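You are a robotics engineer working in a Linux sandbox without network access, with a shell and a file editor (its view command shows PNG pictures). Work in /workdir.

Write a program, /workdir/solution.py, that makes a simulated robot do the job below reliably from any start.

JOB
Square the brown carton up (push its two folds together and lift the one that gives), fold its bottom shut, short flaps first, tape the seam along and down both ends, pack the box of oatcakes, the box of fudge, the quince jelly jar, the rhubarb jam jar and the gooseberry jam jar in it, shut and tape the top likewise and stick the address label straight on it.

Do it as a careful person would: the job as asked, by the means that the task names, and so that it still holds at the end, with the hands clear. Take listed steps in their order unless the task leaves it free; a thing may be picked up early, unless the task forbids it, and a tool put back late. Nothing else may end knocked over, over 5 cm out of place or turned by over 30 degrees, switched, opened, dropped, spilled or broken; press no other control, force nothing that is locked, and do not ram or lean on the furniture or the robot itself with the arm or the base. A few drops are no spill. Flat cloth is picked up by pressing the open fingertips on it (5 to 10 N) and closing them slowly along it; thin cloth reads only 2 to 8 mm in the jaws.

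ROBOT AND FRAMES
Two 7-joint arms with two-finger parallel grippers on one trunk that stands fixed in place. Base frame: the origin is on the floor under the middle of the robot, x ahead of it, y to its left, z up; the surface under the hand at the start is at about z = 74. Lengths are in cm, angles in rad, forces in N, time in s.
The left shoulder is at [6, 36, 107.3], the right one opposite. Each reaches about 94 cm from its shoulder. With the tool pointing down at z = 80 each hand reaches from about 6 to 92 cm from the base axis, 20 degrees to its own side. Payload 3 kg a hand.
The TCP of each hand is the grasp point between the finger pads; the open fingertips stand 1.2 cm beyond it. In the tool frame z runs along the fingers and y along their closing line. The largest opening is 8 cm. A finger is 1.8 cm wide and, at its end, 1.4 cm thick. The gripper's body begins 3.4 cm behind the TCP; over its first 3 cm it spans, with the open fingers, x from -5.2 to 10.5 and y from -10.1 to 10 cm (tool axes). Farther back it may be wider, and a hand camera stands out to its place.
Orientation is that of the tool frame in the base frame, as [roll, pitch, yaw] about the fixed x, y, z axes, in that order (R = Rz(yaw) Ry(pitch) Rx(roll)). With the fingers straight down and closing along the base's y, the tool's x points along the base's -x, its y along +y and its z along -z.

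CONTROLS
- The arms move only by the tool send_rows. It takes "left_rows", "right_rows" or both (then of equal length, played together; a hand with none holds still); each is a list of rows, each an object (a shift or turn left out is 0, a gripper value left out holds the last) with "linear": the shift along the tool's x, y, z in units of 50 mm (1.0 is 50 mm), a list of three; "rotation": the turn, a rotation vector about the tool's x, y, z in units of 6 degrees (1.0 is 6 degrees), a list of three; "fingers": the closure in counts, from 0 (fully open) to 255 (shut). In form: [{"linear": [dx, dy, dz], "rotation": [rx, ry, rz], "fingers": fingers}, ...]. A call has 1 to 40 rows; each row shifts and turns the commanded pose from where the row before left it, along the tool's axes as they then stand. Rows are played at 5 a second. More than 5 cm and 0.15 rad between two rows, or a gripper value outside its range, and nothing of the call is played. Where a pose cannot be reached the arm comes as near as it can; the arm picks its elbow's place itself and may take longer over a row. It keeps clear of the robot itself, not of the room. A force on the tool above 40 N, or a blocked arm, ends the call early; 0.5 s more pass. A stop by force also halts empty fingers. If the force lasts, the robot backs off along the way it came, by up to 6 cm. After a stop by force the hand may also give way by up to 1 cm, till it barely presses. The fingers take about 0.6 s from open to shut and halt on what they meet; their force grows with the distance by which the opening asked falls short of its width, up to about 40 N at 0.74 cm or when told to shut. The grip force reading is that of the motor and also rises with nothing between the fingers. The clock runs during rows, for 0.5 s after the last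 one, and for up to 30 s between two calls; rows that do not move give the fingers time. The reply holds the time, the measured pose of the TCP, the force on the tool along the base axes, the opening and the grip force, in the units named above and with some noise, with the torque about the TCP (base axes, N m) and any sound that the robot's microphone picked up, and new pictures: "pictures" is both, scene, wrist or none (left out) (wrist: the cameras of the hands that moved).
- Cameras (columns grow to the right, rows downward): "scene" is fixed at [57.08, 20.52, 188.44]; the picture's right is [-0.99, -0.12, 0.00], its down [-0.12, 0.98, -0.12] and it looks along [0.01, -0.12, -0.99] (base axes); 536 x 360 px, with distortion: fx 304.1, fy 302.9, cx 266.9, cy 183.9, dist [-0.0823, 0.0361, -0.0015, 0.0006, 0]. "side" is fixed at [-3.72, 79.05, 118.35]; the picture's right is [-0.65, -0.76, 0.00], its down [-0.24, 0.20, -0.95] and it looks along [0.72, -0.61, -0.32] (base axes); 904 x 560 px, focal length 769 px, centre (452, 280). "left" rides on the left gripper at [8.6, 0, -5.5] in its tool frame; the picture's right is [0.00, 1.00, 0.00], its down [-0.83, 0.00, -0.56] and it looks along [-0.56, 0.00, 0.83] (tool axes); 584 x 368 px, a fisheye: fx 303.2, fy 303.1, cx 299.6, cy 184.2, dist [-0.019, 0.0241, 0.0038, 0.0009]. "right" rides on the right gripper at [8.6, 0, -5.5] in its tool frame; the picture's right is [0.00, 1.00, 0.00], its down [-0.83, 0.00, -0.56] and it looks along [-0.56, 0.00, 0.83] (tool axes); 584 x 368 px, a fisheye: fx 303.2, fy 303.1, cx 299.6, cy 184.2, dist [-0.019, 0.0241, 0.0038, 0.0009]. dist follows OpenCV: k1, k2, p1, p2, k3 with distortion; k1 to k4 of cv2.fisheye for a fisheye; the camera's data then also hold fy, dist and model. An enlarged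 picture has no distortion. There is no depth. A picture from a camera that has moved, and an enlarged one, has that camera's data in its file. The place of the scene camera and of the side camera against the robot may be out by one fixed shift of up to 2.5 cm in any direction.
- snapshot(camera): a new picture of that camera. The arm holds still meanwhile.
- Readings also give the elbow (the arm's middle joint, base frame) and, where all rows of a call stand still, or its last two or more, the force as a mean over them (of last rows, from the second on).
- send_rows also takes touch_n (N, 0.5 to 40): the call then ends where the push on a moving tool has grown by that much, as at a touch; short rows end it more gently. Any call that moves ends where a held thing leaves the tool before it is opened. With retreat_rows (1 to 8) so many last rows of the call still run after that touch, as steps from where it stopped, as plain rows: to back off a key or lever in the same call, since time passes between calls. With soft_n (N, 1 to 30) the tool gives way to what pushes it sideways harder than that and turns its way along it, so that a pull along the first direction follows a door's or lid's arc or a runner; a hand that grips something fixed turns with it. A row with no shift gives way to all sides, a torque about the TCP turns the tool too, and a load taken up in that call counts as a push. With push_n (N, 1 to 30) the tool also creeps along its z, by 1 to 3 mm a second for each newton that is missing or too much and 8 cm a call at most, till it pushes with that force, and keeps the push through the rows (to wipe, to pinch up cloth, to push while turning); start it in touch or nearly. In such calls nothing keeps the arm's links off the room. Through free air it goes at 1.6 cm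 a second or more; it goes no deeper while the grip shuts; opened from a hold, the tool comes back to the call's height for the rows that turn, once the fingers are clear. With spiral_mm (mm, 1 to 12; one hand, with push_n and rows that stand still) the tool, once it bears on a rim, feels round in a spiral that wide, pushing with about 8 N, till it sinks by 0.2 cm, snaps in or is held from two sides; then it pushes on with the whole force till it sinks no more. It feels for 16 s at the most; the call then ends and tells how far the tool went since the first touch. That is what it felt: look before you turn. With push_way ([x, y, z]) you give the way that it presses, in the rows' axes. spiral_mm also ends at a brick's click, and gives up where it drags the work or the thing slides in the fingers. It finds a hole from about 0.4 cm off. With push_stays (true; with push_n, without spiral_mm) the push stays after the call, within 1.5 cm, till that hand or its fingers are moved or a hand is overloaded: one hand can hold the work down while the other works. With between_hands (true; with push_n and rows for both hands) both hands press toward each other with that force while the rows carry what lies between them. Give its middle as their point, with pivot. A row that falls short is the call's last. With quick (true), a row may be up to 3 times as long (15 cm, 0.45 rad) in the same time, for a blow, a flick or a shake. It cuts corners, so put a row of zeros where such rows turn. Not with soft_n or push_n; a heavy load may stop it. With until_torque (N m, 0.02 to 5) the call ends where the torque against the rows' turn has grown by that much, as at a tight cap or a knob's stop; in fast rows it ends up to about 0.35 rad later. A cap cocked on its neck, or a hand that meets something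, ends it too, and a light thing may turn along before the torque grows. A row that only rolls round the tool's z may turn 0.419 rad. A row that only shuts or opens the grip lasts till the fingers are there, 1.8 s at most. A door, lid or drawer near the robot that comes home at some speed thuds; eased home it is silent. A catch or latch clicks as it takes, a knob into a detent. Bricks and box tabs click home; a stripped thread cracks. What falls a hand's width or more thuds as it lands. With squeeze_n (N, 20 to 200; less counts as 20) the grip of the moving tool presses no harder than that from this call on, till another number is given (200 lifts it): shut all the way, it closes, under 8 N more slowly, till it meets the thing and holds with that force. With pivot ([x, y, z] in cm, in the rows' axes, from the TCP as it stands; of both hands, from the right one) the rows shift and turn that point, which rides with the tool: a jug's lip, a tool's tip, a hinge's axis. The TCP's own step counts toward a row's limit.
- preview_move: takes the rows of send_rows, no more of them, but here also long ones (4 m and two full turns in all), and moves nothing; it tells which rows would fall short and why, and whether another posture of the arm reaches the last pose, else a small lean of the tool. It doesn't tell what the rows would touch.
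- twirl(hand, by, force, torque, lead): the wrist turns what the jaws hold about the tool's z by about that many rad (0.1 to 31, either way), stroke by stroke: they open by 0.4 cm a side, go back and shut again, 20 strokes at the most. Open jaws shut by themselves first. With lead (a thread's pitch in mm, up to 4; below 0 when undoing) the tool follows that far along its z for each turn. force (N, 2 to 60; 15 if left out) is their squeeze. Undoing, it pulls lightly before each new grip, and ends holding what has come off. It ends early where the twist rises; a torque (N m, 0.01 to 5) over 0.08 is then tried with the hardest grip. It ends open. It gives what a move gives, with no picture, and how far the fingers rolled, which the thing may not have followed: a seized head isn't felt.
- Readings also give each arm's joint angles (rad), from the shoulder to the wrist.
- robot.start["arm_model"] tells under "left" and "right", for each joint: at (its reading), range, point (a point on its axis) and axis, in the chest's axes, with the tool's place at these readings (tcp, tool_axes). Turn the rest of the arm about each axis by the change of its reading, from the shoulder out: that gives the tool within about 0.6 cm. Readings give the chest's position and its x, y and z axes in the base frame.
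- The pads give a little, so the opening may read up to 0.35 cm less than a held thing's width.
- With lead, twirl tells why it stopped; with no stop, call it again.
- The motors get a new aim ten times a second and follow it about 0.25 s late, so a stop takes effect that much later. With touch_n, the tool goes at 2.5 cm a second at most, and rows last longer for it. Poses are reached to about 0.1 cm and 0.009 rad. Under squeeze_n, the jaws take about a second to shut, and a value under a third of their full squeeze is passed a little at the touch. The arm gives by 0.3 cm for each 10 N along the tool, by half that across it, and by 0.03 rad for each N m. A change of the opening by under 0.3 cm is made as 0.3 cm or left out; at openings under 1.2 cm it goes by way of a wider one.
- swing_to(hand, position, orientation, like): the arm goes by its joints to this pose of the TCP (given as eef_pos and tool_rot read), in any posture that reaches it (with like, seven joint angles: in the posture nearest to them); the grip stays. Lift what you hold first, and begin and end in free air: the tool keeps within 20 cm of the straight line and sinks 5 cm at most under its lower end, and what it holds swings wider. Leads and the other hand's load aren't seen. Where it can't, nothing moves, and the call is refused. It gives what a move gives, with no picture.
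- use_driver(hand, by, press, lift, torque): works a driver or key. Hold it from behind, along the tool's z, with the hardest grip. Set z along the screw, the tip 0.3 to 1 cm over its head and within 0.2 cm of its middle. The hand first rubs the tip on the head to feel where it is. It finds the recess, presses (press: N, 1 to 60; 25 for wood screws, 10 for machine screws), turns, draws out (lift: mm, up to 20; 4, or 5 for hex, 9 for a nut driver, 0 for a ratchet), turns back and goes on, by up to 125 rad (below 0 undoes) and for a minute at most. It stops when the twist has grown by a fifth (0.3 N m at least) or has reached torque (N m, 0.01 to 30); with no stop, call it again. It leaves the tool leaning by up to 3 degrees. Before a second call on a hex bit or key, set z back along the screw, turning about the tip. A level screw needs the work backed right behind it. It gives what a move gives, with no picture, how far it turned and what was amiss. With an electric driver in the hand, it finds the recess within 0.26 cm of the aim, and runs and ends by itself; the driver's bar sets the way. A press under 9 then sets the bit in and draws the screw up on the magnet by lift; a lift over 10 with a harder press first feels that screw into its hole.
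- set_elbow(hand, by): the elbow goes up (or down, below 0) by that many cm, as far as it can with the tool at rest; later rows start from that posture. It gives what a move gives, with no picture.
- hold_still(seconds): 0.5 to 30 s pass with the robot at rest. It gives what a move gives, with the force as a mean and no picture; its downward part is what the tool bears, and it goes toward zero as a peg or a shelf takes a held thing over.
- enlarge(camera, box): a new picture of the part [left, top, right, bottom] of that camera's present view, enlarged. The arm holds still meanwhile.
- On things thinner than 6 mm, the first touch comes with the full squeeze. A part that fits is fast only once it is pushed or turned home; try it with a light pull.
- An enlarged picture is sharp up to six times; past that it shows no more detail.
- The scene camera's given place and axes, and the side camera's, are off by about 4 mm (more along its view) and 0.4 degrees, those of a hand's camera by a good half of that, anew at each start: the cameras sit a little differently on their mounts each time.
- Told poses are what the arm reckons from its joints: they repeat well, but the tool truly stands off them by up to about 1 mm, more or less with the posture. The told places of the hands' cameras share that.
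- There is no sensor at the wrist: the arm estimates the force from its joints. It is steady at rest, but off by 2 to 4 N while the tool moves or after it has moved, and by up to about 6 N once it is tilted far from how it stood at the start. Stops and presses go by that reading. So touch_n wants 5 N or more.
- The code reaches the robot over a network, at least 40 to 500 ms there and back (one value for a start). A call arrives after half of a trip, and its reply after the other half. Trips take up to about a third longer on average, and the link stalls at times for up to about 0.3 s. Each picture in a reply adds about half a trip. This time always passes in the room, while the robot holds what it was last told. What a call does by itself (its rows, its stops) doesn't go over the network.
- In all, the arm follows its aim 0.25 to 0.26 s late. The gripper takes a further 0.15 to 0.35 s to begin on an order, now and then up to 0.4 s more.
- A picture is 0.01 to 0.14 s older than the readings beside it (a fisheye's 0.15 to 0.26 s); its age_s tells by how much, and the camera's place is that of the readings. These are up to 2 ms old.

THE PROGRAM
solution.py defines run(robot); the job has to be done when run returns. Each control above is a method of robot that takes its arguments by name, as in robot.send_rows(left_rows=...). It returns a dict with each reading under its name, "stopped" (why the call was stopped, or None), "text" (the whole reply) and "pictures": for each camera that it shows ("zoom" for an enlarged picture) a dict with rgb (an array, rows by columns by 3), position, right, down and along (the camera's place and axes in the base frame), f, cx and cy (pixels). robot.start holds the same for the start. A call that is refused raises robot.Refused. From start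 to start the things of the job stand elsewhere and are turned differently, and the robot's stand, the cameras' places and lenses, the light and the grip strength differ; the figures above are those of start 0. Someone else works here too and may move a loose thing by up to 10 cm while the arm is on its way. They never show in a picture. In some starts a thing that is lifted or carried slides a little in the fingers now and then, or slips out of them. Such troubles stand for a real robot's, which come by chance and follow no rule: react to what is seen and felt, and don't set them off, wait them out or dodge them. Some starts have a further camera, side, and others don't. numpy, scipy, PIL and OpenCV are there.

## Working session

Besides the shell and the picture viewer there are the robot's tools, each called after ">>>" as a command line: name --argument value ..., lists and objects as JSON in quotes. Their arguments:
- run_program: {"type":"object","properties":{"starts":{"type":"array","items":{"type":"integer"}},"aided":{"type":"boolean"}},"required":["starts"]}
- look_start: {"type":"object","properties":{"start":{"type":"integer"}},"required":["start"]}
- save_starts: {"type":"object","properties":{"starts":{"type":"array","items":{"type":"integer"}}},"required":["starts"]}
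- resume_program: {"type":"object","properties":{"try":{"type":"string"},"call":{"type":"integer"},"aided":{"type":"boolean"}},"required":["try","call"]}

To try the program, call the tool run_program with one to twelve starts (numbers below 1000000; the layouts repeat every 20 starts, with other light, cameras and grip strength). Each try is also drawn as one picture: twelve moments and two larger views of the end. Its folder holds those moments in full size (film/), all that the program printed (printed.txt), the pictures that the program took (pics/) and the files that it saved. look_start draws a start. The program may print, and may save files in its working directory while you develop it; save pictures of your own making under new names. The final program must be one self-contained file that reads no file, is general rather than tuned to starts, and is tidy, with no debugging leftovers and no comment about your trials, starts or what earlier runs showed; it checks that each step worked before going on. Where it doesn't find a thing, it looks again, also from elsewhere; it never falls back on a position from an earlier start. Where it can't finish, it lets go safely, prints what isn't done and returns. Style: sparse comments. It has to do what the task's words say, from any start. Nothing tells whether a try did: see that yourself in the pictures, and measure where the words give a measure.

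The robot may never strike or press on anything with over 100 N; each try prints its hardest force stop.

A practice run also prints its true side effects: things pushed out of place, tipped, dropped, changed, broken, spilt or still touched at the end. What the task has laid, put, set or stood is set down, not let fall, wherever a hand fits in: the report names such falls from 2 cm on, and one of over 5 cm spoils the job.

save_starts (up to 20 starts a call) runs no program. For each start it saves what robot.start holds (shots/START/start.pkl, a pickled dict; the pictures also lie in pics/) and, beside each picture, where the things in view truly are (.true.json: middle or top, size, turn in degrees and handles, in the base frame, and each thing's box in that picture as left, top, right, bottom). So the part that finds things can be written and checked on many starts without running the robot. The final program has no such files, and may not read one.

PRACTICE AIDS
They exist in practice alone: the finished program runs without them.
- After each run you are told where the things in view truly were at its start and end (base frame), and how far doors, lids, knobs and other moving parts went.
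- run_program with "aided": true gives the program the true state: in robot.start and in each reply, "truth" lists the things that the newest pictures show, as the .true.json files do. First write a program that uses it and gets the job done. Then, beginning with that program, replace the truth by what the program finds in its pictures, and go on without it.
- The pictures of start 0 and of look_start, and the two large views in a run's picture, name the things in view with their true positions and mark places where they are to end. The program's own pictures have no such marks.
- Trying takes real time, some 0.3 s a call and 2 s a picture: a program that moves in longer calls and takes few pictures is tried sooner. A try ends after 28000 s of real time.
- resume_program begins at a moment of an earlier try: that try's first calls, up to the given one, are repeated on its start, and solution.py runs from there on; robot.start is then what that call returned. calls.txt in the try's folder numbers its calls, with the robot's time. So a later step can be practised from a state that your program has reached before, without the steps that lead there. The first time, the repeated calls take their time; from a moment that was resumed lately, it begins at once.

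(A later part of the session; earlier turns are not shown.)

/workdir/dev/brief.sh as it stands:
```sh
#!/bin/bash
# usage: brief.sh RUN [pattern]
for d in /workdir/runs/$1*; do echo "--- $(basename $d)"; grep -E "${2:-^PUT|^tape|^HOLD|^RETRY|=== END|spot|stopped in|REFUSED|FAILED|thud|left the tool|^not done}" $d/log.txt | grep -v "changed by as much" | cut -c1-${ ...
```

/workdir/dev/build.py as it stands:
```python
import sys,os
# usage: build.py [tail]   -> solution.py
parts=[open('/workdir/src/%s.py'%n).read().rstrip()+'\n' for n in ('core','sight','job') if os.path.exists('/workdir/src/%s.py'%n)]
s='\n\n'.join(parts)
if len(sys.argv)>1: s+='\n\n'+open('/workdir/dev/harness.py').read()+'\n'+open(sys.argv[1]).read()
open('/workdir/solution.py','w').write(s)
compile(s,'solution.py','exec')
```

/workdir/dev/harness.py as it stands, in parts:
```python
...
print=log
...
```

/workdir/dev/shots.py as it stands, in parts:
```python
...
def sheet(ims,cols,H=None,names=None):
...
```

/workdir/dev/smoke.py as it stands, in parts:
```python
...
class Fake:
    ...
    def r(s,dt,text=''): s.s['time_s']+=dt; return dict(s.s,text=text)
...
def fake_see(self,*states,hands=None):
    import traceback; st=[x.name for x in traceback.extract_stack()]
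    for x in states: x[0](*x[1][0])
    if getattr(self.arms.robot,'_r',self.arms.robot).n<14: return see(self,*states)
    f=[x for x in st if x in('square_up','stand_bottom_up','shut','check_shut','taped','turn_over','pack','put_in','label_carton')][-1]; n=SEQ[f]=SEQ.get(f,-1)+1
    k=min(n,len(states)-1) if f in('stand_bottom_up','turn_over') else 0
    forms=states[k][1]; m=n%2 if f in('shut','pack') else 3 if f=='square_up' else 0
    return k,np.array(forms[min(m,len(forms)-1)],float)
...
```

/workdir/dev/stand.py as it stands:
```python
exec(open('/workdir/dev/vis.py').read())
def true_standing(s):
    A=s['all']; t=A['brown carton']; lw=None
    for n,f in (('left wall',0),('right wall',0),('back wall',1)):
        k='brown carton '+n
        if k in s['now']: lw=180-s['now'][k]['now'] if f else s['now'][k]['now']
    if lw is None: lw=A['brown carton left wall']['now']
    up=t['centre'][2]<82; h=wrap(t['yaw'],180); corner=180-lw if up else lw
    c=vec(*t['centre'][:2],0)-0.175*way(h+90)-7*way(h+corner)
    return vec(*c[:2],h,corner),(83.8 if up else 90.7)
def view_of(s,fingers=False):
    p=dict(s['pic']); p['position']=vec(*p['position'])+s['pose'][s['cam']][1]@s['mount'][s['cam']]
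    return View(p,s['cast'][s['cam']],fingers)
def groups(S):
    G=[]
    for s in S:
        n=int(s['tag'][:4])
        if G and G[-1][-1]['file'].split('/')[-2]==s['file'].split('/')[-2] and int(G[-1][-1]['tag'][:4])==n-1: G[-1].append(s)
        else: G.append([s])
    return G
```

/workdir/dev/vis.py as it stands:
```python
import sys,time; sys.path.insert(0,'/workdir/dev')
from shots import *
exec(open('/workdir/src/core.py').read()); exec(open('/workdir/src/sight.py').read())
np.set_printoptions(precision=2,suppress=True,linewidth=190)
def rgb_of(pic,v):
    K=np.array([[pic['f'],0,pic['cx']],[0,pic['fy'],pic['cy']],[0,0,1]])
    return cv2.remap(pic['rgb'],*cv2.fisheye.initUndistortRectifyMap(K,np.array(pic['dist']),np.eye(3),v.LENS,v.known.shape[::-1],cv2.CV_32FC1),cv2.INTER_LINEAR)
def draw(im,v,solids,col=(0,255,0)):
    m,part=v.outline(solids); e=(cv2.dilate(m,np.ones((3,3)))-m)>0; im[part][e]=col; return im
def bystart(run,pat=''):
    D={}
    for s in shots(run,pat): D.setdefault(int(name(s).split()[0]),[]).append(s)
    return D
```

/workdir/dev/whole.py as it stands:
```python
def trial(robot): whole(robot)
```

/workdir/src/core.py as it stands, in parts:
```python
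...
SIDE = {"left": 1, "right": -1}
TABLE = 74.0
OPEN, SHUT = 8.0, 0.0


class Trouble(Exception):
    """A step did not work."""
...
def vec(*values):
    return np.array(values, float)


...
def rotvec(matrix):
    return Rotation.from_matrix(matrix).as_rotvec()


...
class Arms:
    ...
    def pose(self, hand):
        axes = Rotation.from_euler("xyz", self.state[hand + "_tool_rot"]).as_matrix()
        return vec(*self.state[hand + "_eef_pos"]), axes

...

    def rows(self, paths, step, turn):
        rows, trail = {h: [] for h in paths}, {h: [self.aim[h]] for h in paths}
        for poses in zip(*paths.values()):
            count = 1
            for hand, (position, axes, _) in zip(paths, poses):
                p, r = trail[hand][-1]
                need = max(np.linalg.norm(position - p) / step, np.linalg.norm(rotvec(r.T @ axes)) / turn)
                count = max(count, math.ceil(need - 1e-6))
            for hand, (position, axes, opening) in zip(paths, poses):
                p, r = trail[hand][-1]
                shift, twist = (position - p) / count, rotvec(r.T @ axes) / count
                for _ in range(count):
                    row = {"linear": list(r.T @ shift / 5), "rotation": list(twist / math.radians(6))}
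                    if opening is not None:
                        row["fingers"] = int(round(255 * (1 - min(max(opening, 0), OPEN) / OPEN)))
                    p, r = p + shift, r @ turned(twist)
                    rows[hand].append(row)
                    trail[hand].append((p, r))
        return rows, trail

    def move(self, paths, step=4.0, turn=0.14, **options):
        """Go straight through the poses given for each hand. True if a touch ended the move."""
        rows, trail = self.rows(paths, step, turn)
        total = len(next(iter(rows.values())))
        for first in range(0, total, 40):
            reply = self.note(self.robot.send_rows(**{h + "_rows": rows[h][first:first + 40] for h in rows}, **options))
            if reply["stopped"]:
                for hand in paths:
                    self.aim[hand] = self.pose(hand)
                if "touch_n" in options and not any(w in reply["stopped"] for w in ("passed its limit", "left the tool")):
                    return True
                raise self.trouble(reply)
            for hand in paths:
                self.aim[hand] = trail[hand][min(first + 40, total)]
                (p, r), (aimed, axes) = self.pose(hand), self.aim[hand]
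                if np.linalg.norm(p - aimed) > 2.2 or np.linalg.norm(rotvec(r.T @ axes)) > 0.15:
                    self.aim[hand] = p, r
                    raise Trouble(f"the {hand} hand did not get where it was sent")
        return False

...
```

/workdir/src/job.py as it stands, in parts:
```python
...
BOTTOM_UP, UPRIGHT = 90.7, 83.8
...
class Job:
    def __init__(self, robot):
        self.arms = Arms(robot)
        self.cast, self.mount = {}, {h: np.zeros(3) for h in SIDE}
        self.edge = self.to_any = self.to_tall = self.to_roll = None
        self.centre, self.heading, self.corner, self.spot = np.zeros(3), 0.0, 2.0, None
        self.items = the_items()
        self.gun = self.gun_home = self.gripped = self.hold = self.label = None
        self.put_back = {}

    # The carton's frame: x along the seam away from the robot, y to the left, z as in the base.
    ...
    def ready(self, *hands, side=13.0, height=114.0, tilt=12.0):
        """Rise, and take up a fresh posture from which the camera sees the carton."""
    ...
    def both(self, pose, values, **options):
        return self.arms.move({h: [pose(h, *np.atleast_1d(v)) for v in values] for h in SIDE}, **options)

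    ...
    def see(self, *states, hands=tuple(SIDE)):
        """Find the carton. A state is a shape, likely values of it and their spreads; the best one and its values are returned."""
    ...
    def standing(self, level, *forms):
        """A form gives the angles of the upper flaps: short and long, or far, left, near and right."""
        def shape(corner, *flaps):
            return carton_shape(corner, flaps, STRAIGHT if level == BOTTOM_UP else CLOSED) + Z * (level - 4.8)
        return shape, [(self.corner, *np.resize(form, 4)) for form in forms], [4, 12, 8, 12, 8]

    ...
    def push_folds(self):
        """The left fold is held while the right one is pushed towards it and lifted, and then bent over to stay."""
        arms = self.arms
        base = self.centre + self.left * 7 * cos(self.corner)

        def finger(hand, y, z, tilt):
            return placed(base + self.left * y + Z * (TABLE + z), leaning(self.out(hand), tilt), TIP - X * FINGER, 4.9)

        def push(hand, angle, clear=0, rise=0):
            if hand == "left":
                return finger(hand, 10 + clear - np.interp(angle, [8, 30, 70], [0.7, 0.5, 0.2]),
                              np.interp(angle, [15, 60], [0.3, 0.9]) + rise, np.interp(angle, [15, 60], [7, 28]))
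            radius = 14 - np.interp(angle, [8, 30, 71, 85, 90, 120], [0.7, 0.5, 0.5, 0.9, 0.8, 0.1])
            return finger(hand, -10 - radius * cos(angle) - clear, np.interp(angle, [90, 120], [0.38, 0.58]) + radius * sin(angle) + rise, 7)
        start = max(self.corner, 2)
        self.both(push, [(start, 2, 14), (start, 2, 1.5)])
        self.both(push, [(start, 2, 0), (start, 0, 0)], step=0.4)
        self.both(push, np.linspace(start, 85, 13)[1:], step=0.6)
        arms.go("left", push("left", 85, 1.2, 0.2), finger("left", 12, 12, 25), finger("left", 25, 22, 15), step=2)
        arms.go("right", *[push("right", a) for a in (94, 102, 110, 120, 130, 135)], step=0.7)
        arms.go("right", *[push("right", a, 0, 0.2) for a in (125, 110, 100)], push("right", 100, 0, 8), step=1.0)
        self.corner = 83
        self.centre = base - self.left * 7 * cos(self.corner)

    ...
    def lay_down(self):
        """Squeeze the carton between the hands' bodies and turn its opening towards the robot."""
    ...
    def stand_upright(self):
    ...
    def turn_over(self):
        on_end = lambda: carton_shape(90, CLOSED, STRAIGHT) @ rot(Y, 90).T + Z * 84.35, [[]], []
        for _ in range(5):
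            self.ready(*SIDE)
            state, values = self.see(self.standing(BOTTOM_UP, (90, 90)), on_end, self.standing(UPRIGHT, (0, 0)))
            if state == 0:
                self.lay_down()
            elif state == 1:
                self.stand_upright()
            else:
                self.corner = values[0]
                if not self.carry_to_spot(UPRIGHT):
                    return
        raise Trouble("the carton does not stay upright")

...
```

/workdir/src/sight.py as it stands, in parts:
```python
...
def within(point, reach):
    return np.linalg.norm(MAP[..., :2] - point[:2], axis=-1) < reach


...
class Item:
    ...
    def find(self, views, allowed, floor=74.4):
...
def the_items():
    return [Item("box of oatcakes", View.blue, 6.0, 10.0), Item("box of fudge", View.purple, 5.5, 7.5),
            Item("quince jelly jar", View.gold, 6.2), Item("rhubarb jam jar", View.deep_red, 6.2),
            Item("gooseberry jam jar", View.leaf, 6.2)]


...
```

View /tmp/m.png

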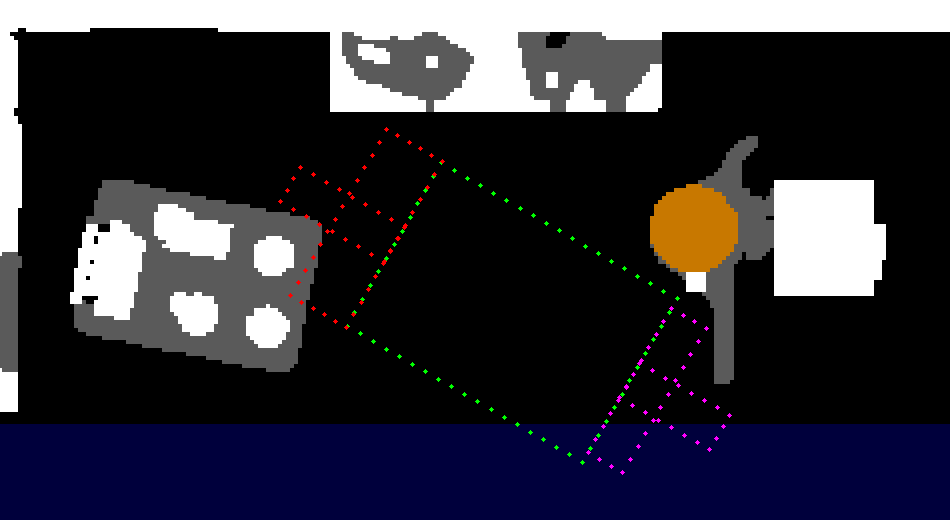

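```bash
cd /workdir; python3 - <<'E'
s=open('src/core.py').read()
s=s.replace("""                need = max(np.linalg.norm(position - p) / step, np.linalg.norm(rotvec(r.T @ axes)) / turn)
""","""                need = max(np.linalg.norm(position - p) / step, (p - position)[2] / DESCENT, np.linalg.norm(rotvec(r.T @ axes)) / turn)
""")
s=s.replace("""OPEN, SHUT = 8.0, 0.0
""","""OPEN, SHUT = 8.0, 0.0
DESCENT = 2.2  # per row at most, which keeps an unforeseen contact mild
""")
s=s.replace("def move(self, paths, step=4.0,","def move(self, paths, step=3.5,")
s=s.replace("""                (p, r), (aimed, axes) = self.pose(hand), self.aim[hand]
                if np.linalg.norm(p - aimed) > 2.2 or np.linalg.norm(rotvec(r.T @ axes)) > 0.15:
                    self.aim[hand] = p, r
                    raise Trouble(f"the {hand} hand did not get where it was sent")
""","""            if any(self.astray(hand) for hand in paths):
                self.aim.update({hand: self.pose(hand) for hand in paths})
                raise Trouble("a hand did not get where it was sent")
""")
s=s.replace("""    def rows(self, paths""","""    def astray(self, hand):
        (position, axes), (aimed, aimed_axes) = self.pose(hand), self.aim[hand]
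        return np.linalg.norm(position - aimed) > 2.2 or np.linalg.norm(rotvec(axes.T @ aimed_axes)) > 0.15

    def rows(self, paths""")
open('src/core.py','w').write(s)
s=open('src/job.py').read()
s=s.replace("self.both(push, [(start, 2, 14), (start, 2, 1.5)])","self.both(push, [(start, -3, 13), (start, 2, 4), (start, 2, 1.5)])")
s=s.replace("""        for _ in range(5):
            self.ready(*SIDE)
            state, values = self.see(self.standing(BOTTOM_UP, (90, 90)), on_end, self.standing(UPRIGHT, (0, 0)))
            if state == 0:
                self.lay_down()
            elif state == 1:
                self.stand_upright()
            else:
""","""        for _ in range(5):
            self.ready(*SIDE)
            # Bottom up and upright it has the same outline; which of the two it is follows from what was done.
            stands, values = self.see(on_end, self.standing(UPRIGHT, (0, 0)) if self.laid else self.standing(BOTTOM_UP, (90, 90)))
            if not stands:
                self.laid = True
                self.stand_upright()
            elif not self.laid:
                self.lay_down()
            else:
""")
s=s.replace("        self.put_back = {}\n","        self.put_back, self.laid = {}, False\n")
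open('src/job.py','w').write(s)
E
python3 dev/build.py dev/whole.py && sed -i "s/k=min(n,len(states)-1) if f in('stand_bottom_up','turn_over') else 0/k=min(n,1) if f=='stand_bottom_up' else int(n!=1) if f=='turn_over' else 0/" dev/smoke.py && python3 dev/smoke.py 3 2>/dev/null
```

```text
=== STEP 7 shutting and taping the top call 249 t=477
=== STEP 8 sticking the label on call 320 t=643
=== END call 352 t=716
```

>>> run_program --starts '[30,34,39]' --aided true

```text
start 30: the program ran to its end; ended at 908 s after 503 calls; force stops 0; side effects: parcel fudge is still touched; picture: runs/064_start30/film.png
truly, at the start (base frame, cm): brown carton middle [50.5, -1.3, 74.2], turned -94.0 degrees; box of oatcakes middle [65.4, 41.2, 77.4], turned -73.0 degrees; brown carton inside top [46.3, -1.0, 81.3], turned -94.0 degrees; box of fudge middle [59.1, 31.9, 77.1], turned -73.0 degrees; quince jelly jar middle [46.0, 37.8, 77.5], turned -73.0 degrees; rhubarb jam jar middle [49.7, 29.5, 77.5], turned -73.0 degrees; gooseberry jam jar middle [54.6, 40.5, 77.5], turned -73.0 degrees; address label middle [55.2, -48.4, 81.5], turned -92.0 degrees; brown carton back top flap middle [57.8, -15.8, 75.1], turned to 0.0 degrees (shut 90.0, open 0.0); brown carton back wall middle [49.5, -15.2, 75.1], turned to 178.0 degrees (shut 90.0, open 0.0); preserves tray middle [56.4, 36.4, 74.5], turned -73.0 degrees; brown carton back bottom flap middle [41.1, -14.6, 75.1], turned to 0.0 degrees (shut 90.0, open 0.0); brown carton front top flap middle [58.8, -1.9, 74.2], turned to 0.0 degrees (shut 90.0, open 0.0); brown carton right bottom flap middle [41.3, -17.7, 74.4], turned to -0.0 degrees (shut 90.0, open 0.0); brown carton left top flap middle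 [58.6, 1.1, 74.8], turned to 0.0 degrees (shut 90.0, open 0.0); brown carton left wall middle [50.7, 1.7, 74.8], turned to 2.0 degrees (shut 90.0, open 0.0)
truly, at the end (base frame, cm): brown carton middle [55.3, 10.2, 79.0], turned -5.0 degrees; box of oatcakes middle [52.2, -1.4, 77.7], turned 179.0 degrees; brown carton inside top [54.6, 3.0, 74.8], turned -5.0 degrees; box of fudge middle [60.1, 0.3, 83.0], turned -95.0 degrees; quince jelly jar middle [46.0, 37.8, 77.5], turned -73.0 degrees; rhubarb jam jar middle [49.7, 29.5, 77.5], turned -73.0 degrees; gooseberry jam jar middle [54.6, 40.5, 77.5], turned -73.0 degrees; address label middle [55.2, -48.4, 81.5], turned -92.0 degrees; brown carton right top flap middle [65.1, 2.1, 87.0], turned to 0.0 degrees (shut 90.0, open 0.0); brown carton back top flap middle [54.3, -7.5, 85.1], turned to -67.9 degrees (shut 90.0, open 0.0); brown carton back wall middle [54.6, -4.2, 79.0], turned to 92.7 degrees (shut 90.0, open 0.0); brown carton right wall middle [65.1, 2.1, 79.0], turned to 87.3 degrees (shut 90.0, open 0.0); brown carton right bottom flap middle [61.5, 2.2, 74.5], turned to 89.7 degrees (shut 90.0, open 0.0); brown carton back bottom flap middle [55.0, -0.6, 74.2], turned to 90.0 degrees (shut 90.0, open 0.0); brown carton front top flap middle [55.6, 13.5, 85.1], turned to -69.6 degrees (shut 90.0, open 0.0); brown carton front bottom flap middle [55.0, 6.6, 74.2], turned to 90.0 degrees (shut 90.0, open 0.0)
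truly, parts that move: brown carton back top flap turns from 90 (shut) to 0 (open) degrees: 0 at the start, -132.6 to 4.6 on the way, -67.9 at the end; brown carton back wall turns from 90 (shut) to 0 (open) degrees: 178 at the start, 45.4 to 178 on the way, 92.7 at the end; brown carton back bottom flap turns from 90 (shut) to 0 (open) degrees: 0 at the start, -1.9 to 90.3 on the way, 90 at the end; brown carton front top flap turns from 90 (shut) to 0 (open) degrees: 0 at the start, -136.1 to 1.6 on the way, -69.6 at the end; brown carton right bottom flap turns from 90 (shut) to 0 (open) degrees: -0 at the start, -0 to 103.6 on the way, 89.7 at the end; brown carton left top flap turns from 90 (shut) to 0 (open) degrees: 0 at the start, 0 to 0.2 on the way, 0.2 at the end; brown carton left wall turns from 90 (shut) to 0 (open) degrees: 2 at the start, 2 to 134.6 on the way, 87.3 at the end; brown carton right top flap turns from 90 (shut) to 0 (open) degrees: -0 at the start, -0 to -0 on the way, 0 at the end

start 34: the program ran to its end; ended at 846 s after 470 calls; force stops 0; side effects: none; picture: runs/064_start34/film.png
truly, at the start (base frame, cm): brown carton middle [45.4, 5.7, 74.2], turned -90.0 degrees; box of oatcakes middle [45.3, 44.0, 77.4], turned -11.0 degrees; brown carton inside top [41.2, 5.7, 81.3], turned -90.0 degrees; box of fudge middle [50.5, 34.0, 77.1], turned -11.0 degrees; quince jelly jar middle [39.2, 25.3, 77.5], turned -11.0 degrees; rhubarb jam jar middle [48.2, 24.6, 77.5], turned -11.0 degrees; gooseberry jam jar middle [40.9, 34.2, 77.5], turned -11.0 degrees; address label middle [48.9, -44.3, 81.5], turned -90.0 degrees; preserves tray middle [45.4, 33.8, 74.5], turned -11.0 degrees; brown carton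 back wall middle [45.5, -8.3, 75.1], turned to 178.0 degrees (shut 90.0, open 0.0); brown carton back top flap middle [53.8, -8.3, 75.1], turned to 0.0 degrees (shut 90.0, open 0.0); brown carton back bottom flap middle [37.1, -8.3, 75.1], turned to 0.0 degrees (shut 90.0, open 0.0); brown carton right bottom flap middle [37.5, -11.3, 74.4], turned to -0.0 degrees (shut 90.0, open 0.0); brown carton front top flap middle [53.8, 5.7, 74.2], turned to 0.0 degrees (shut 90.0, open 0.0); brown carton left wall middle [45.5, 8.7, 74.8], turned to 2.0 degrees (shut 90.0, open 0.0); brown carton left top flap middle [53.4, 8.7, 74.8], turned to 0.0 degrees (shut 90.0, open 0.0)
truly, at the end (base frame, cm): brown carton middle [48.1, 13.4, 79.0], turned -4.0 degrees; box of oatcakes middle [43.2, 1.9, 77.7], turned 174.0 degrees; brown carton inside top [47.6, 6.2, 74.8], turned -4.0 degrees; box of fudge middle [53.0, 1.3, 77.5], turned -87.0 degrees; quince jelly jar middle [53.7, 7.6, 77.8], turned -12.0 degrees; rhubarb jam jar middle [48.2, 8.1, 77.4], turned -11.0 degrees; gooseberry jam jar middle [42.3, 8.3, 77.8], turned -52.0 degrees; address label middle [47.5, 3.3, 84.0], turned -94.0 degrees; label feeder middle [51.5, -44.3, 77.7], turned -90.0 degrees; red tape gun middle [47.8, -29.5, 76.9], turned 0.0 degrees; brown carton front top flap middle [47.9, 9.8, 83.8], turned to 90.3 degrees (shut 90.0, open 0.0); brown carton left top flap middle [41.4, 6.8, 83.4], turned to 89.9 degrees (shut 90.0, open 0.0); brown carton right top flap middle [54.5, 5.6, 83.4], turned to 89.9 degrees (shut 90.0, open 0.0); brown carton back top flap middle [48.0, 2.6, 83.8], turned to 90.3 degrees (shut 90.0, open 0.0); brown carton left wall middle [37.8, 6.9, 79.0], turned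 to 87.2 degrees (shut 90.0, open 0.0); brown carton right wall middle [58.1, 5.5, 79.0], turned to 87.2 degrees (shut 90.0, open 0.0)
truly, parts that move: brown carton back wall turns from 90 (shut) to 0 (open) degrees: 178 at the start, 45 to 178 on the way, 92.8 at the end; brown carton back top flap turns from 90 (shut) to 0 (open) degrees: 0 at the start, -134.6 to 90.3 on the way, 90.3 at the end; brown carton back bottom flap turns from 90 (shut) to 0 (open) degrees: 0 at the start, -1.9 to 90.3 on the way, 90 at the end; brown carton right bottom flap turns from 90 (shut) to 0 (open) degrees: -0 at the start, -0.1 to 103.9 on the way, 89.7 at the end; brown carton front top flap turns from 90 (shut) to 0 (open) degrees: 0 at the start, -135.8 to 90.3 on the way, 90.3 at the end; brown carton left wall turns from 90 (shut) to 0 (open) degrees: 2 at the start, 2 to 135 on the way, 87.2 at the end; brown carton left top flap turns from 90 (shut) to 0 (open) degrees: 0 at the start, 0 to 102.3 on the way, 89.9 at the end; brown carton front bottom flap turns from 90 (shut) to 0 (open) degrees: 0 at the start, -0.9 to 90.3 on the way, 90 at the end

start 39: the program ran to its end; ended at 310 s after 188 calls; force stops 0; side effects: parcel gun on the floor; parcel back bottom is still touched; parcel front bottom is still touched; picture: runs/064_start39/film.png
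truly, at the start (base frame, cm): brown carton middle [40.1, 10.4, 74.2], turned -70.0 degrees; box of oatcakes middle [43.0, 42.9, 77.4], turned 62.0 degrees; brown carton inside top [36.2, 8.9, 81.3], turned -70.0 degrees; box of fudge middle [54.1, 45.0, 77.1], turned 62.0 degrees; quince jelly jar middle [59.1, 31.6, 77.5], turned 62.0 degrees; rhubarb jam jar middle [62.4, 40.0, 77.5], turned 62.0 degrees; gooseberry jam jar middle [51.2, 35.8, 77.5], turned 62.0 degrees; address label middle [46.2, -43.5, 81.5], turned -97.0 degrees; preserves tray middle [52.8, 40.0, 74.5], turned 62.0 degrees; brown carton back wall middle [44.9, -2.7, 75.1], turned to 178.0 degrees (shut 90.0, open 0.0); brown carton back bottom flap middle [37.1, -5.6, 75.1], turned to 0.0 degrees (shut 90.0, open 0.0); brown carton right bottom flap middle [38.5, -8.3, 74.4], turned to -0.0 degrees (shut 90.0, open 0.0); brown carton right wall middle [46.0, -5.6, 74.4], turned to 2.0 degrees (shut 90.0, open 0.0); brown carton back top flap middle [52.8, 0.1, 75.1], turned to 0.0 degrees (shut 90.0, open 0.0); brown carton right top flap middle [53.5, -2.8, 74.4], turned to -0.0 degrees (shut 90.0, open 0.0); brown carton front bottom flap middle [32.2, 7.5, 74.2], turned to 0.0 degrees (shut 90.0, open 0.0)
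truly, at the end (base frame, cm): brown carton middle [39.0, 17.3, 85.9], turned 178.0 degrees; box of oatcakes middle [43.0, 42.9, 77.4], turned 62.0 degrees; brown carton inside top [38.7, 10.1, 90.1], turned 178.0 degrees; box of fudge middle [54.1, 45.0, 77.1], turned 62.0 degrees; quince jelly jar middle [59.1, 31.6, 77.5], turned 62.0 degrees; rhubarb jam jar middle [62.4, 40.0, 77.5], turned 62.0 degrees; gooseberry jam jar middle [51.2, 35.8, 77.5], turned 62.0 degrees; address label middle [46.2, -43.5, 81.5], turned -97.0 degrees; brown carton right bottom flap middle [31.8, 10.3, 90.3], turned to 90.0 degrees (shut 90.0, open 0.0); brown carton back bottom flap middle [37.9, 6.5, 90.7], turned to 90.3 degrees (shut 90.0, open 0.0); brown carton front bottom flap middle [38.9, 13.7, 90.7], turned to 90.3 degrees (shut 90.0, open 0.0); brown carton right wall middle [28.2, 10.6, 85.9], turned to 87.2 degrees (shut 90.0, open 0.0); brown carton back wall middle [37.7, 3.0, 85.9], turned to 92.8 degrees (shut 90.0, open 0.0); brown carton left bottom flap middle [45.0, 10.0, 90.3], turned to 90.0 degrees (shut 90.0, open 0.0); brown carton right top flap middle [28.3, 10.6, 77.9], turned to 1.4 degrees (shut 90.0, open 0.0); brown carton left wall middle [48.6, 9.7, 85.9], turned to 87.2 degrees (shut 90.0, open 0.0)
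truly, parts that move: brown carton back wall turns from 90 (shut) to 0 (open) degrees: 178 at the start, 45 to 178 on the way, 92.8 at the end; brown carton back bottom flap turns from 90 (shut) to 0 (open) degrees: 0 at the start, -1.9 to 90.3 on the way, 90.3 at the end; brown carton right bottom flap turns from 90 (shut) to 0 (open) degrees: -0 at the start, -0 to 104 on the way, 90 at the end; brown carton right wall turns from 90 (shut) to 0 (open) degrees: 2 at the start, 2 to 135 on the way, 87.2 at the end; brown carton back top flap turns from 90 (shut) to 0 (open) degrees: 0 at the start, 0 to 1.4 on the way, 1.3 at the end; brown carton right top flap turns from 90 (shut) to 0 (open) degrees: -0 at the start, -0 to 1.4 on the way, 1.4 at the end; brown carton front bottom flap turns from 90 (shut) to 0 (open) degrees: 0 at the start, -0.9 to 90.3 on the way, 90.3 at the end; brown carton left top flap turns from 90 (shut) to 0 (open) degrees: 0 at the start, 0 to 0.1 on the way, 0.1 at the end
```

```bash
cd /workdir; dev/brief.sh 064 "^PUT|^tape|^HOLD|^RETRY|=== END|spot|REFUSED|FAILED|thud|left the tool|out of reach" 250
```

```text
--- 064_start30
spot [56.  3.  0.]
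HOLD True [0. 0. 0.] pivot -2.1 true pivot -2.2 centre [-3.8   1.72  1.28] grip 22.9
HOLD True [0. 0. 0.] pivot -2.7 true pivot -2.4 centre [-4.21  1.72  1.26] grip 23.2
tape 12 2 Counter({'rip': 12, 'snap': 1})
PUT box of oatcakes {'oatc': (-2.4, -4.8, 77.7, 4, 4)}
RETRY Trouble('something is in the way of the box of fudge') [('put_logged', 1496), ('put_in', 1291)] [221 0.000 0.10]
RETRY Trouble('something is in the way of the box of fudge') [('put_logged', 1496), ('put_in', 1291)] [226 0.001 0.10]
RETRY Trouble('something is in the way of the box of fudge') [('pack', 1316), ('put_logged', 1496), ('put_in', 1291)] [226 0.001 0.10]
RETRY Trouble('something is in the way of the box of fudge') [('put_logged', 1496), ('put_in', 1291)] [221 0.001 0.10]
RETRY Trouble('something is in the way of the box of fudge') [('put_logged', 1496), ('put_in', 1291)] [225 0.001 0.11]
RETRY Trouble('something is in the way of the box of fudge') [('pack', 1316), ('put_logged', 1496), ('put_in', 1291)] [221 0.000 0.10]
RETRY Trouble('something is in the way of the box of fudge') [('put_logged', 1496), ('put_in', 1291)] [223 0.001 0.10]
RETRY Trouble('something is in the way of the box of fudge') [('put_logged', 1496), ('put_in', 1291)] [224 0.001 0.10]
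RETRY Trouble('something is in the way of the box of fudge') [('pack', 1316), ('put_logged', 1496), ('put_in', 1291)] [224 0.001 0.11]
RETRY Trouble('something is in the way of the box of fudge') [('put_logged', 1496), ('put_in', 1291)] [222 0.000 0.11]
RETRY Trouble('something is in the way of the box of fudge') [('put_logged', 1496), ('put_in', 1291)] [222 0.001 0.10]
FAILED Trouble('something is in the way of the box of fudge') [('whole', 1516), ('persist', 677), ('pack', 1316), ('persist', 677), ('<lambda>', 1316), ('put_logged', 1496), ('put_in', 1291)]
--- 064_start34
spot [48.5  7.   0. ]
HOLD True [0. 0. 0.] pivot -2.7 true pivot -2.2 centre [-4.01  1.69  1.15] grip 22.8
HOLD True [0. 0. 0.] pivot -4.0 true pivot -2.9 centre [-4.32  1.68  1.08] grip 23.5
tape 13 1 Counter({'rip': 13, 'snap': 1})
PUT box of oatcakes {'oatc': (-4.4, -4.6, 77.7, -2, 0)}
PUT box of fudge {'oatc': (-4.5, -4.7, 77.7, -2, 0), 'fudg': (5.2, -4.8, 77.5, 6, 0)}
PUT quince jelly jar {'oatc': (-4.3, -4.5, 77.7, -2, 0), 'fudg': (5.5, -4.6, 77.5, 7, 0), 'quin': (5.7, 1.8, 77.8, -7, 0)}
PUT rhubarb jam jar {'oatc': (-4.3, -4.5, 77.7, -2, 0), 'fudg': (5.5, -4.4, 77.5, 6, 0), 'quin': (5.7, 1.9, 77.8, -8, 0), 'rhub': (0.2, 2.0, 77.5, -7, 0)}
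PUT gooseberry jam jar {'oatc': (-4.4, -4.5, 77.7, -2, 0), 'fudg': (5.4, -4.5, 77.5, 6, 0), 'quin': (5.7, 1.9, 77.8, -8, 0), 'rhub': (0.1, 1.9, 77.4, -7, 0), 'goos': (-5.8, 1.8, 77.8, 42, 0)}
#345 take_gun:1079 t=624 L[43.2  6.4 85.5] F[-1  1  2] w4.2 R[ 45.  -25.9  85.5] F[0 0 1] w0.0 | [48.1, 13.4, 79.0] -4.0/90 bt=89 ft=88 lt=90 rt=90 stopped in row 6 (right hand): the held thing left the tool; the commanded pose is now the measured on
RETRY Slip('stopped in row 6 (right hand): the held thing left the tool; the commanded pose is now the measured one') [('seal', 1167), ('take_gun', 1079)] [163 0.000 0.00] [176 0.000 0.00]
HOLD True [0. 0. 0.] pivot -3.2 true pivot -2.8 centre [-4.12  1.73  1.11] grip 23.0
HOLD True [0. 0. 0.] pivot -4.8 true pivot -4.2 centre [-4.51  1.72  1.07] grip 22.3
tape 12 2 Counter({'rip': 12, 'snap': 1})
RETRY Trouble('the carton is not as it should be') [('label_carton', 1374), ('see_flaps', 771), ('see_logged', 1466), ('see', 759)] [313 0.034 0.08] [312 0.034 0.09]
RETRY Trouble('the label was not found') [('label_carton', 1370), ('take_label', 1332)] [313 0.034 0.08] [312 0.034 0.09] [15 0.885 0.73]
RETRY Trouble('the label was not found') [('label_carton', 1370), ('take_label', 1332)] [313 0.034 0.08] [312 0.034 0.09] [15 0.885 0.73] [18 0.851 0.78]
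FAILED Trouble('the label was not found') [('whole', 1516), ('persist', 677), ('label_carton', 1370), ('take_label', 1332)]
--- 064_start39
spot [38.5 12.   0. ]
HOLD True [0. 0. 0.] pivot -1.9 true pivot -1.9 centre [-3.99  1.78  1.23] grip 42.6
#126 tape:1150 t=231 R[ 13.4  10.2 104.6] F[ 0  1 -4] w2.2 j5:0.01 q3=-1.2 right hand out of reach, approached as far as the arm can: row 19 (row 19: joint 5 at its end (1 is at the shoulder); short by 0.4 cm and 0.017 rad) heard: rip
RETRY Trouble('a hand did not get where it was sent') [('seal', 1168), ('tape', 1150)] [163 0.000 0.17] [174 0.000 0.00]
#127 withdraw:1109 t=232 R[ 13.1  10.2 104.6] F[ 1  1 -3] w2.2 j5:0.00 q3=-1.2 right hand out of reach, approached as far as the arm can: row 1 (row 1: joint 5 at its end (1 is at the shoulder); short by 1.8 cm and 0.0 rad)
#130 let_go:668 t=244 R[ 13.3   5.3 101.8] F[1 1 0] w4.7 j4:0.11 q3=-1.5 | [39.1, 17.3, 85.9] 178.0/90 right hand out of reach, approached as far as the arm can: row 9 (row 9: the arm would meet the robot's body; short by 1.9 cm and 0.0 rad) heard: t
RETRY Trouble('the tape gun could not be taken') [('seal', 1167), ('take_gun', 1083)] [177 0.000 0.17]
RETRY Trouble('the tape gun could not be taken') [('seal', 1167), ('take_gun', 1083)] [179 0.000 0.17]
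FAILED Trouble('the tape gun could not be taken') [('whole', 1516), ('persist', 677), ('<lambda>', 1379), ('seal', 1167), ('take_gun', 1083)]
```

View /workdir/runs/064_start39/film.png

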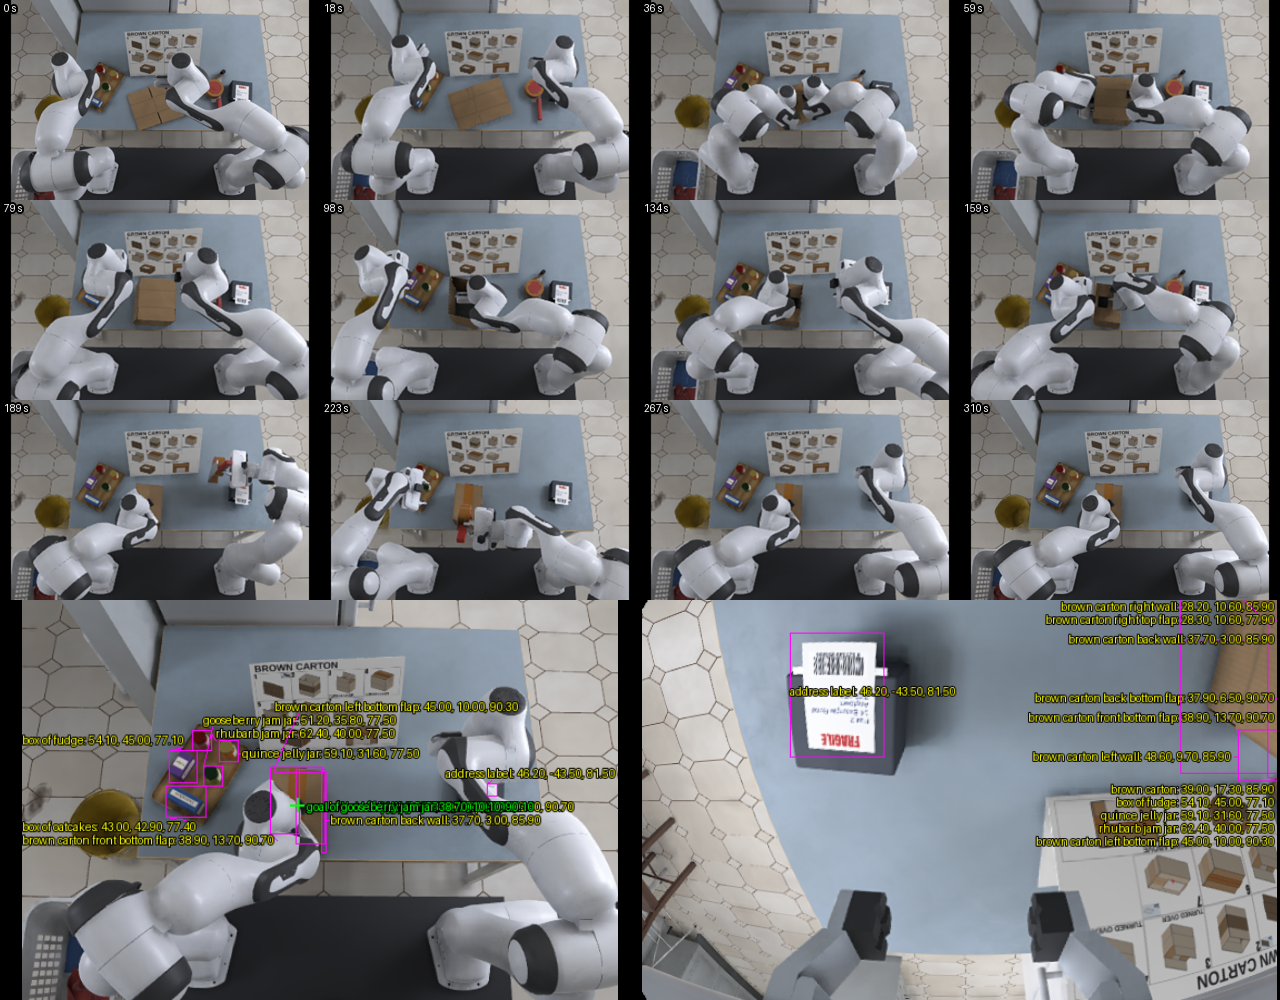

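```bash
cd /workdir; for s in 34 39; do echo $s; grep -E " j[0-9]:" runs/064_start$s/log.txt | cut -c1-130 | head -24; done; grep -n -A22 "STEP 6" runs/064_start30/log.txt | cut -c1-200 | tail -18;  grep -B14 -m1 "^PUT" runs/064_start30/log.txt | cut -c1-200
```

```text
34
#252 pick:1250 t=453 L[ 38.6  25.3 103.7] F[ 1 -1 -1] w8.0 j4:0.10
#255 pick:1256 t=456 L[38.8 25.3 86.8] F[-2  0 -1] w8.0 j4:0.08 | [48.2, 13.6, 79.0] -4.0/90 ft=-76
#258 pick:1262 t=460 L[38.6 25.2 80.3] F[0 0 0] w6.2 j7:0.01 | [48.1, 13.5, 79.0] -5.0/90 ft=-74
#259 pick:1262 t=462 L[38.6 25.2 80.3] F[0 0 0] w4.0 j7:0.01 | [48.1, 13.5, 79.0] -5.0/90 ft=-70
#260 put_in:1284 t=464 L[38.5 25.2 99.4] F[-1  0 -3] w4.0 j4:0.05 | [48.1, 13.5, 79.0] -5.0/90 bt=-68 ft=-70
39
#87 hold_seam:995 t=169 L[34.4 10.8 92.3] F[3 2 7] w4.2 j4:0.12 | [39.0, 17.2, 85.9] 177.0/90
#126 tape:1150 t=231 R[ 13.4  10.2 104.6] F[ 0  1 -4] w2.2 j5:0.01 q3=-1.2 right hand out of reach, approached as far as the arm c
#127 withdraw:1109 t=232 R[ 13.1  10.2 104.6] F[ 1  1 -3] w2.2 j5:0.00 q3=-1.2 right hand out of reach, approached as far as the a
#128 lower_and_release:650 t=240 R[13.3 10.3 87.8] F[ 1  2 -2] w2.2 j1:0.02 q3=-2.1 heard: snap stopped in row 18 (right hand): th
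#129 release:646 t=241 R[13.2 10.3 87.7] F[ 2  2 -1] w4.7 j1:0.01 q3=-2.1
#130 let_go:668 t=244 R[ 13.3   5.3 101.8] F[1 1 0] w4.7 j4:0.11 q3=-1.5 | [39.1, 17.3, 85.9] 178.0/90 right hand out of reach, ap
#132 ready:634 t=247 R[ 13.4   5.3 106. ] F[1 0 2] w4.7 j5:0.00 q3=-1.2
181-#192 splay:1233 t=362 L[56.7 14.4 81.9] F[1 2 5] w0.0 R[54.5 -8.4 82. ] F[-1 -2  7] w0.0 | [55.8, 10.4, 79.0] -5.0/90 bt=-133 ft=-136
182-#193 splay:1234 t=364 L[56.5 13.8 94.9] F[2 0 1] w0.0 R[54.5 -7.8 94.9] F[ 0 -2 -1] w0.0 | [55.7, 10.3, 79.0] -5.0/90 bt=-68 ft=-70
183-#194 ready:634 t=366 L[ 56.6  13.8 106. ] F[4 0 0] w0.0 R[ 54.6  -7.8 106. ] F[ 0 -2  1] w0.0
184-#195 ready:636 t=367 L[ 56.7  16.  113.9] F[2 0 0] w0.0
185-#196 ready:636 t=368 R[ 54.4  -9.9 114. ] F[ 0 -1  1] w0.0
186-SEE [55.57  3.04 -5.19] -> [55.53  2.99 -5.04] 0 [ 93.   2. -72.   1. -71.] [633 0.001 0.06] cpu 0.6 | true [55.7, 10.3, 79.0] -5.0/90 bt=-68 Bw=93 fb=90 ft=-70 lt=0 lw=87 rt=0 rw=87
187-#199 aside:639 t=371 R[ 53.1 -23.9 112. ] F[-1 -1  2] w0.0
188-#200 pick:1250 t=373 L[ 65.7  42.4 103.6] F[2 0 1] w0.0
189-#201 pick:1251 t=375 L[ 65.6  42.4 103.6] F[2 1 1] w8.0
190-#203 pick:1256 t=377 L[65.2 42.1 86.6] F[2 1 1] w8.0
191-#205 pick:1260 t=379 L[65.6 40.9 83.2] F[2 1 1] w6.2
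192-#206 pick:1262 t=381 L[65.6 40.9 80.1] F[0 1 1] w6.2
193-#207 pick:1262 t=383 L[65.6 40.9 80.1] F[1 1 1] w3.9
194-#208 put_in:1284 t=385 L[65.4 40.9 99.1] F[ 1  1 -1] w3.9
195-SEE [55.53  2.99 -5.04] -> [55.53  3.11 -4.9 ] 0 [ 93.   2. -72.   1. -69.] [237 0.000 0.06] cpu 0.4 | true [55.7, 10.3, 79.0] -5.0/90 bt=-68 Bw=93 ft=-70 lt=0 rt=0
196-#210 put_in:1286 t=389 L[53.1  1.3 98.4] F[ 1  2 -1] w3.9
197-#211 put_in:1288 t=391 L[53.1  1.4 87.9] F[ 2  1 -2] w3.9
198-#212 put_in:1290 t=395 L[52.1  1.4 80.5] F[0 0 4] w3.9 | [55.8, 10.4, 79.0] -5.0/90 bt=-90
#207 pick:1262 t=383 L[65.6 40.9 80.1] F[1 1 1] w3.9
#208 put_in:1284 t=385 L[65.4 40.9 99.1] F[ 1  1 -1] w3.9
SEE [55.53  2.99 -5.04] -> [55.53  3.11 -4.9 ] 0 [ 93.   2. -72.   1. -69.] [237 0.000 0.06] cpu 0.4 | true [55.7, 10.3, 79.0] -5.0/90 bt=-68 Bw=93 ft=-70 lt=0 rt=0
#210 put_in:1286 t=389 L[53.1  1.3 98.4] F[ 1  2 -1] w3.9
#211 put_in:1288 t=391 L[53.1  1.4 87.9] F[ 2  1 -2] w3.9
#212 put_in:1290 t=395 L[52.1  1.4 80.5] F[0 0 4] w3.9 | [55.8, 10.4, 79.0] -5.0/90 bt=-90
#213 release:646 t=396 L[52.1  1.4 80.5] F[0 1 4] w4.6
#214 put_in:1293 t=397 L[52.   1.5 82.9] F[ 2  0 -1] w4.6 | [55.8, 10.4, 79.0] -5.0/90 bt=-68
#215 put_in:1295 t=398 L[52.4  6.2 82.9] F[ 1  0 -1] w4.6 | [55.8, 10.4, 79.0] -5.0/90 ft=-70
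#216 put_in:1296 t=400 L[52.5  6.3 83. ] F[ 2  0 -1] w1.3
#217 put_in:1297 t=401 L[52.4  6.4 80.5] F[2 1 3] w1.3 | [55.8, 10.4, 79.0] -5.0/90 ft=-89
#218 put_in:1298 t=404 L[52.4  4.8 80.7] F[2 3 5] w5.7 | [55.9, 10.1, 79.0] -5.0/90 ft=-88
#219 put_in:1299 t=405 L[52.3  5.  82.9] F[1 0 0] w4.0 | [55.8, 10.1, 79.0] -5.0/90 bt=-68 ft=-70
#220 put_in:1300 t=407 L[ 53.    1.2 102. ] F[2 0 0] w8.0
PUT box of oatcakes {'oatc': (-2.4, -4.8, 77.7, 4, 4)}
```

View /workdir/runs/064_start34/film.png

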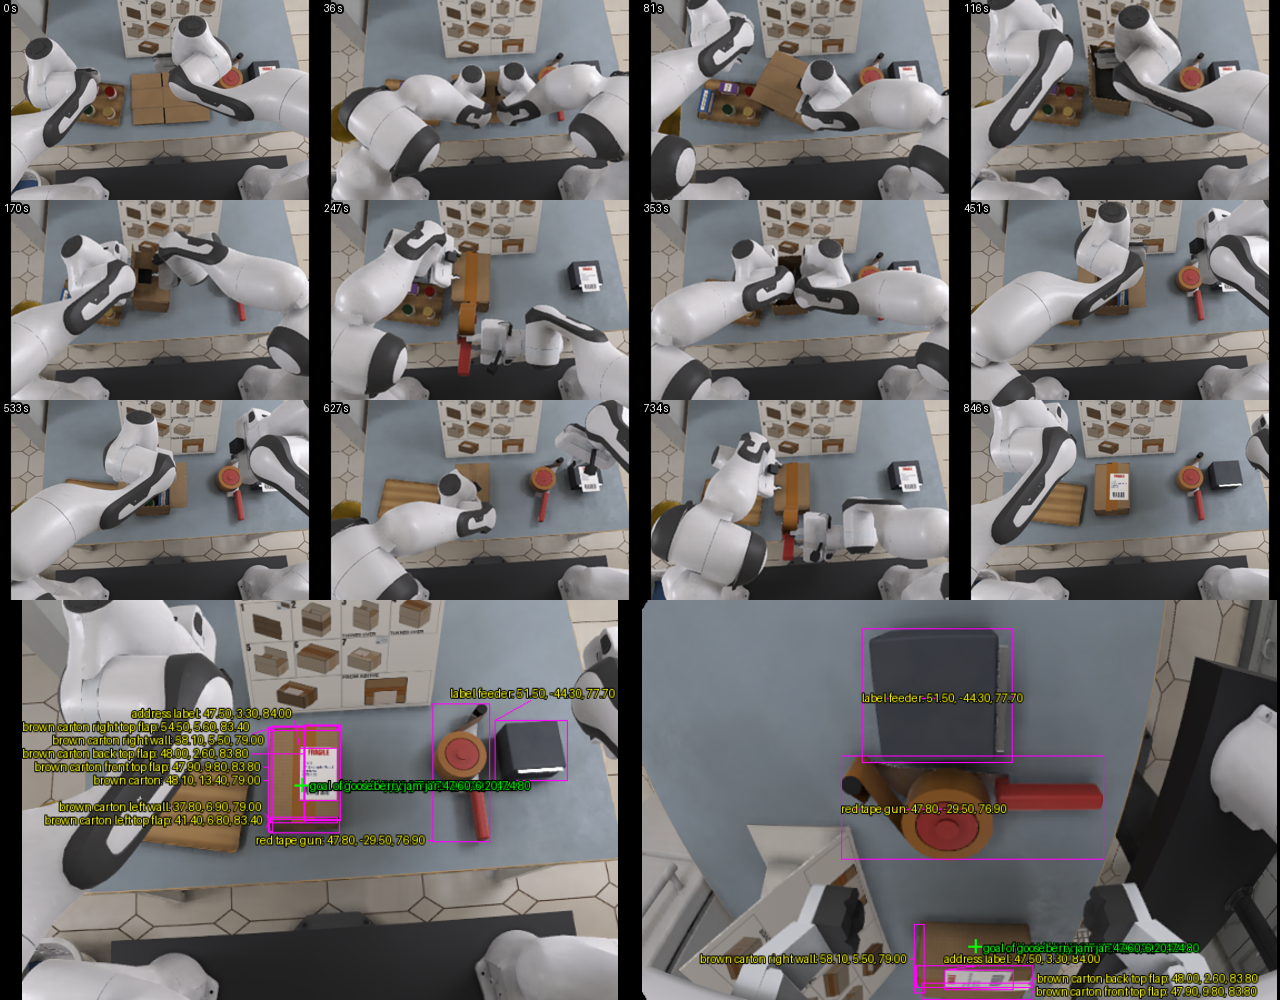

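```bash
cd /workdir; cat > /tmp/v.py <<'E'
exec(open('/workdir/dev/stand.py').read())
ims=[];names=[]
for run in ('058','064'):
  for st,S in bystart(run,'pick').items():
    out=[]; n=0
    for s in S[:10]:
        v=view_of(s,True); p=s['pose']['left'][0]
        T=[t for k,t in s['now'].items() if ('box of' in k or ' jar' in k)]
        if not T: continue
        t=min(T,key=lambda t:np.linalg.norm(vec(*t['centre'][:2])-p[:2]))
        it=[i for i in the_items() if i.name==t['name']][0]
        f=it.find([v],within(vec(*t['centre']),4))
        if f is None: out.append('%s none'%t['name'][-9:]); continue
        e=s['pose']['left'][1].T@vec(*(f.values[:2]-t['centre'][:2]),0)
        out.append('%s%s(%.1f %.1f)'%(t['name'].split()[-1 if it.length else 0][:3],'^' if p[2]>95 else '_',e[0],e[1]))
        if it.length and p[2]<95 and len(ims)<12:
            im=rgb_of(s['pic'],v); draw(im,v,f.shape(*f.values)); ims.append(im[60:,200:620]); names.append('%d %s'%(st,out[-1]))
    print(run,st,*out)
sheet(ims,4,260,names)
E
python3 /tmp/v.py
```

```text
058 20 oat^(-0.3 0.0) oat_(-0.1 0.2) fud^(0.1 -0.0) fud_(0.3 -0.0)
058 21 oat^(-0.7 0.2) oat_(-0.0 0.2) fud^(-0.3 -0.0) fud_(-0.1 0.0) qui^(-0.2 -0.1) qui_(0.1 -0.1) rhu^(-0.1 -0.2) rhu_(-0.3 -0.1) goo^(0.0 0.2) goo_(0.0 0.3)
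058 23 oat^(-0.3 0.0) oat_(0.5 0.1) fud^(-0.2 0.2) fud_(0.6 -0.0) fud^(-0.2 0.2) fud_(0.9 0.2) fud^(-0.1 0.2) fud_(0.7 0.1) fud^(-0.3 0.2) fud_(0.1 0.0)
058 35 oat^(-0.1 0.0) oat_(0.0 0.2) fud^(-0.2 0.0) fud_(0.0 0.0) qui^(0.0 0.1) qui_(0.1 0.1) rhu^(0.0 0.1) rhu_(-0.2 0.1) goo^(0.2 -0.1) goo_(0.1 0.1)
064 30 oat^(-0.4 0.1) oat_(-1.7 -0.0) fud^(-0.7 -0.1) fud_(0.1 0.0) oat^(-0.1 -0.0)  oatcakes none oat^(-0.8 -0.0) fud_(-0.6 -0.0) oat^(-0.1 -0.0)  oatcakes none
064 34 oat^(-0.3 -0.1) oat_(-0.6 0.0) fud^(-0.3 0.0) fud_(-0.1 -0.2) qui^(0.0 -0.0) qui_(0.3 -0.1) rhu^(0.2 -0.0) rhu_(0.2 -0.1) goo^(-0.2 -0.0) goo_(0.0 -0.1)
```

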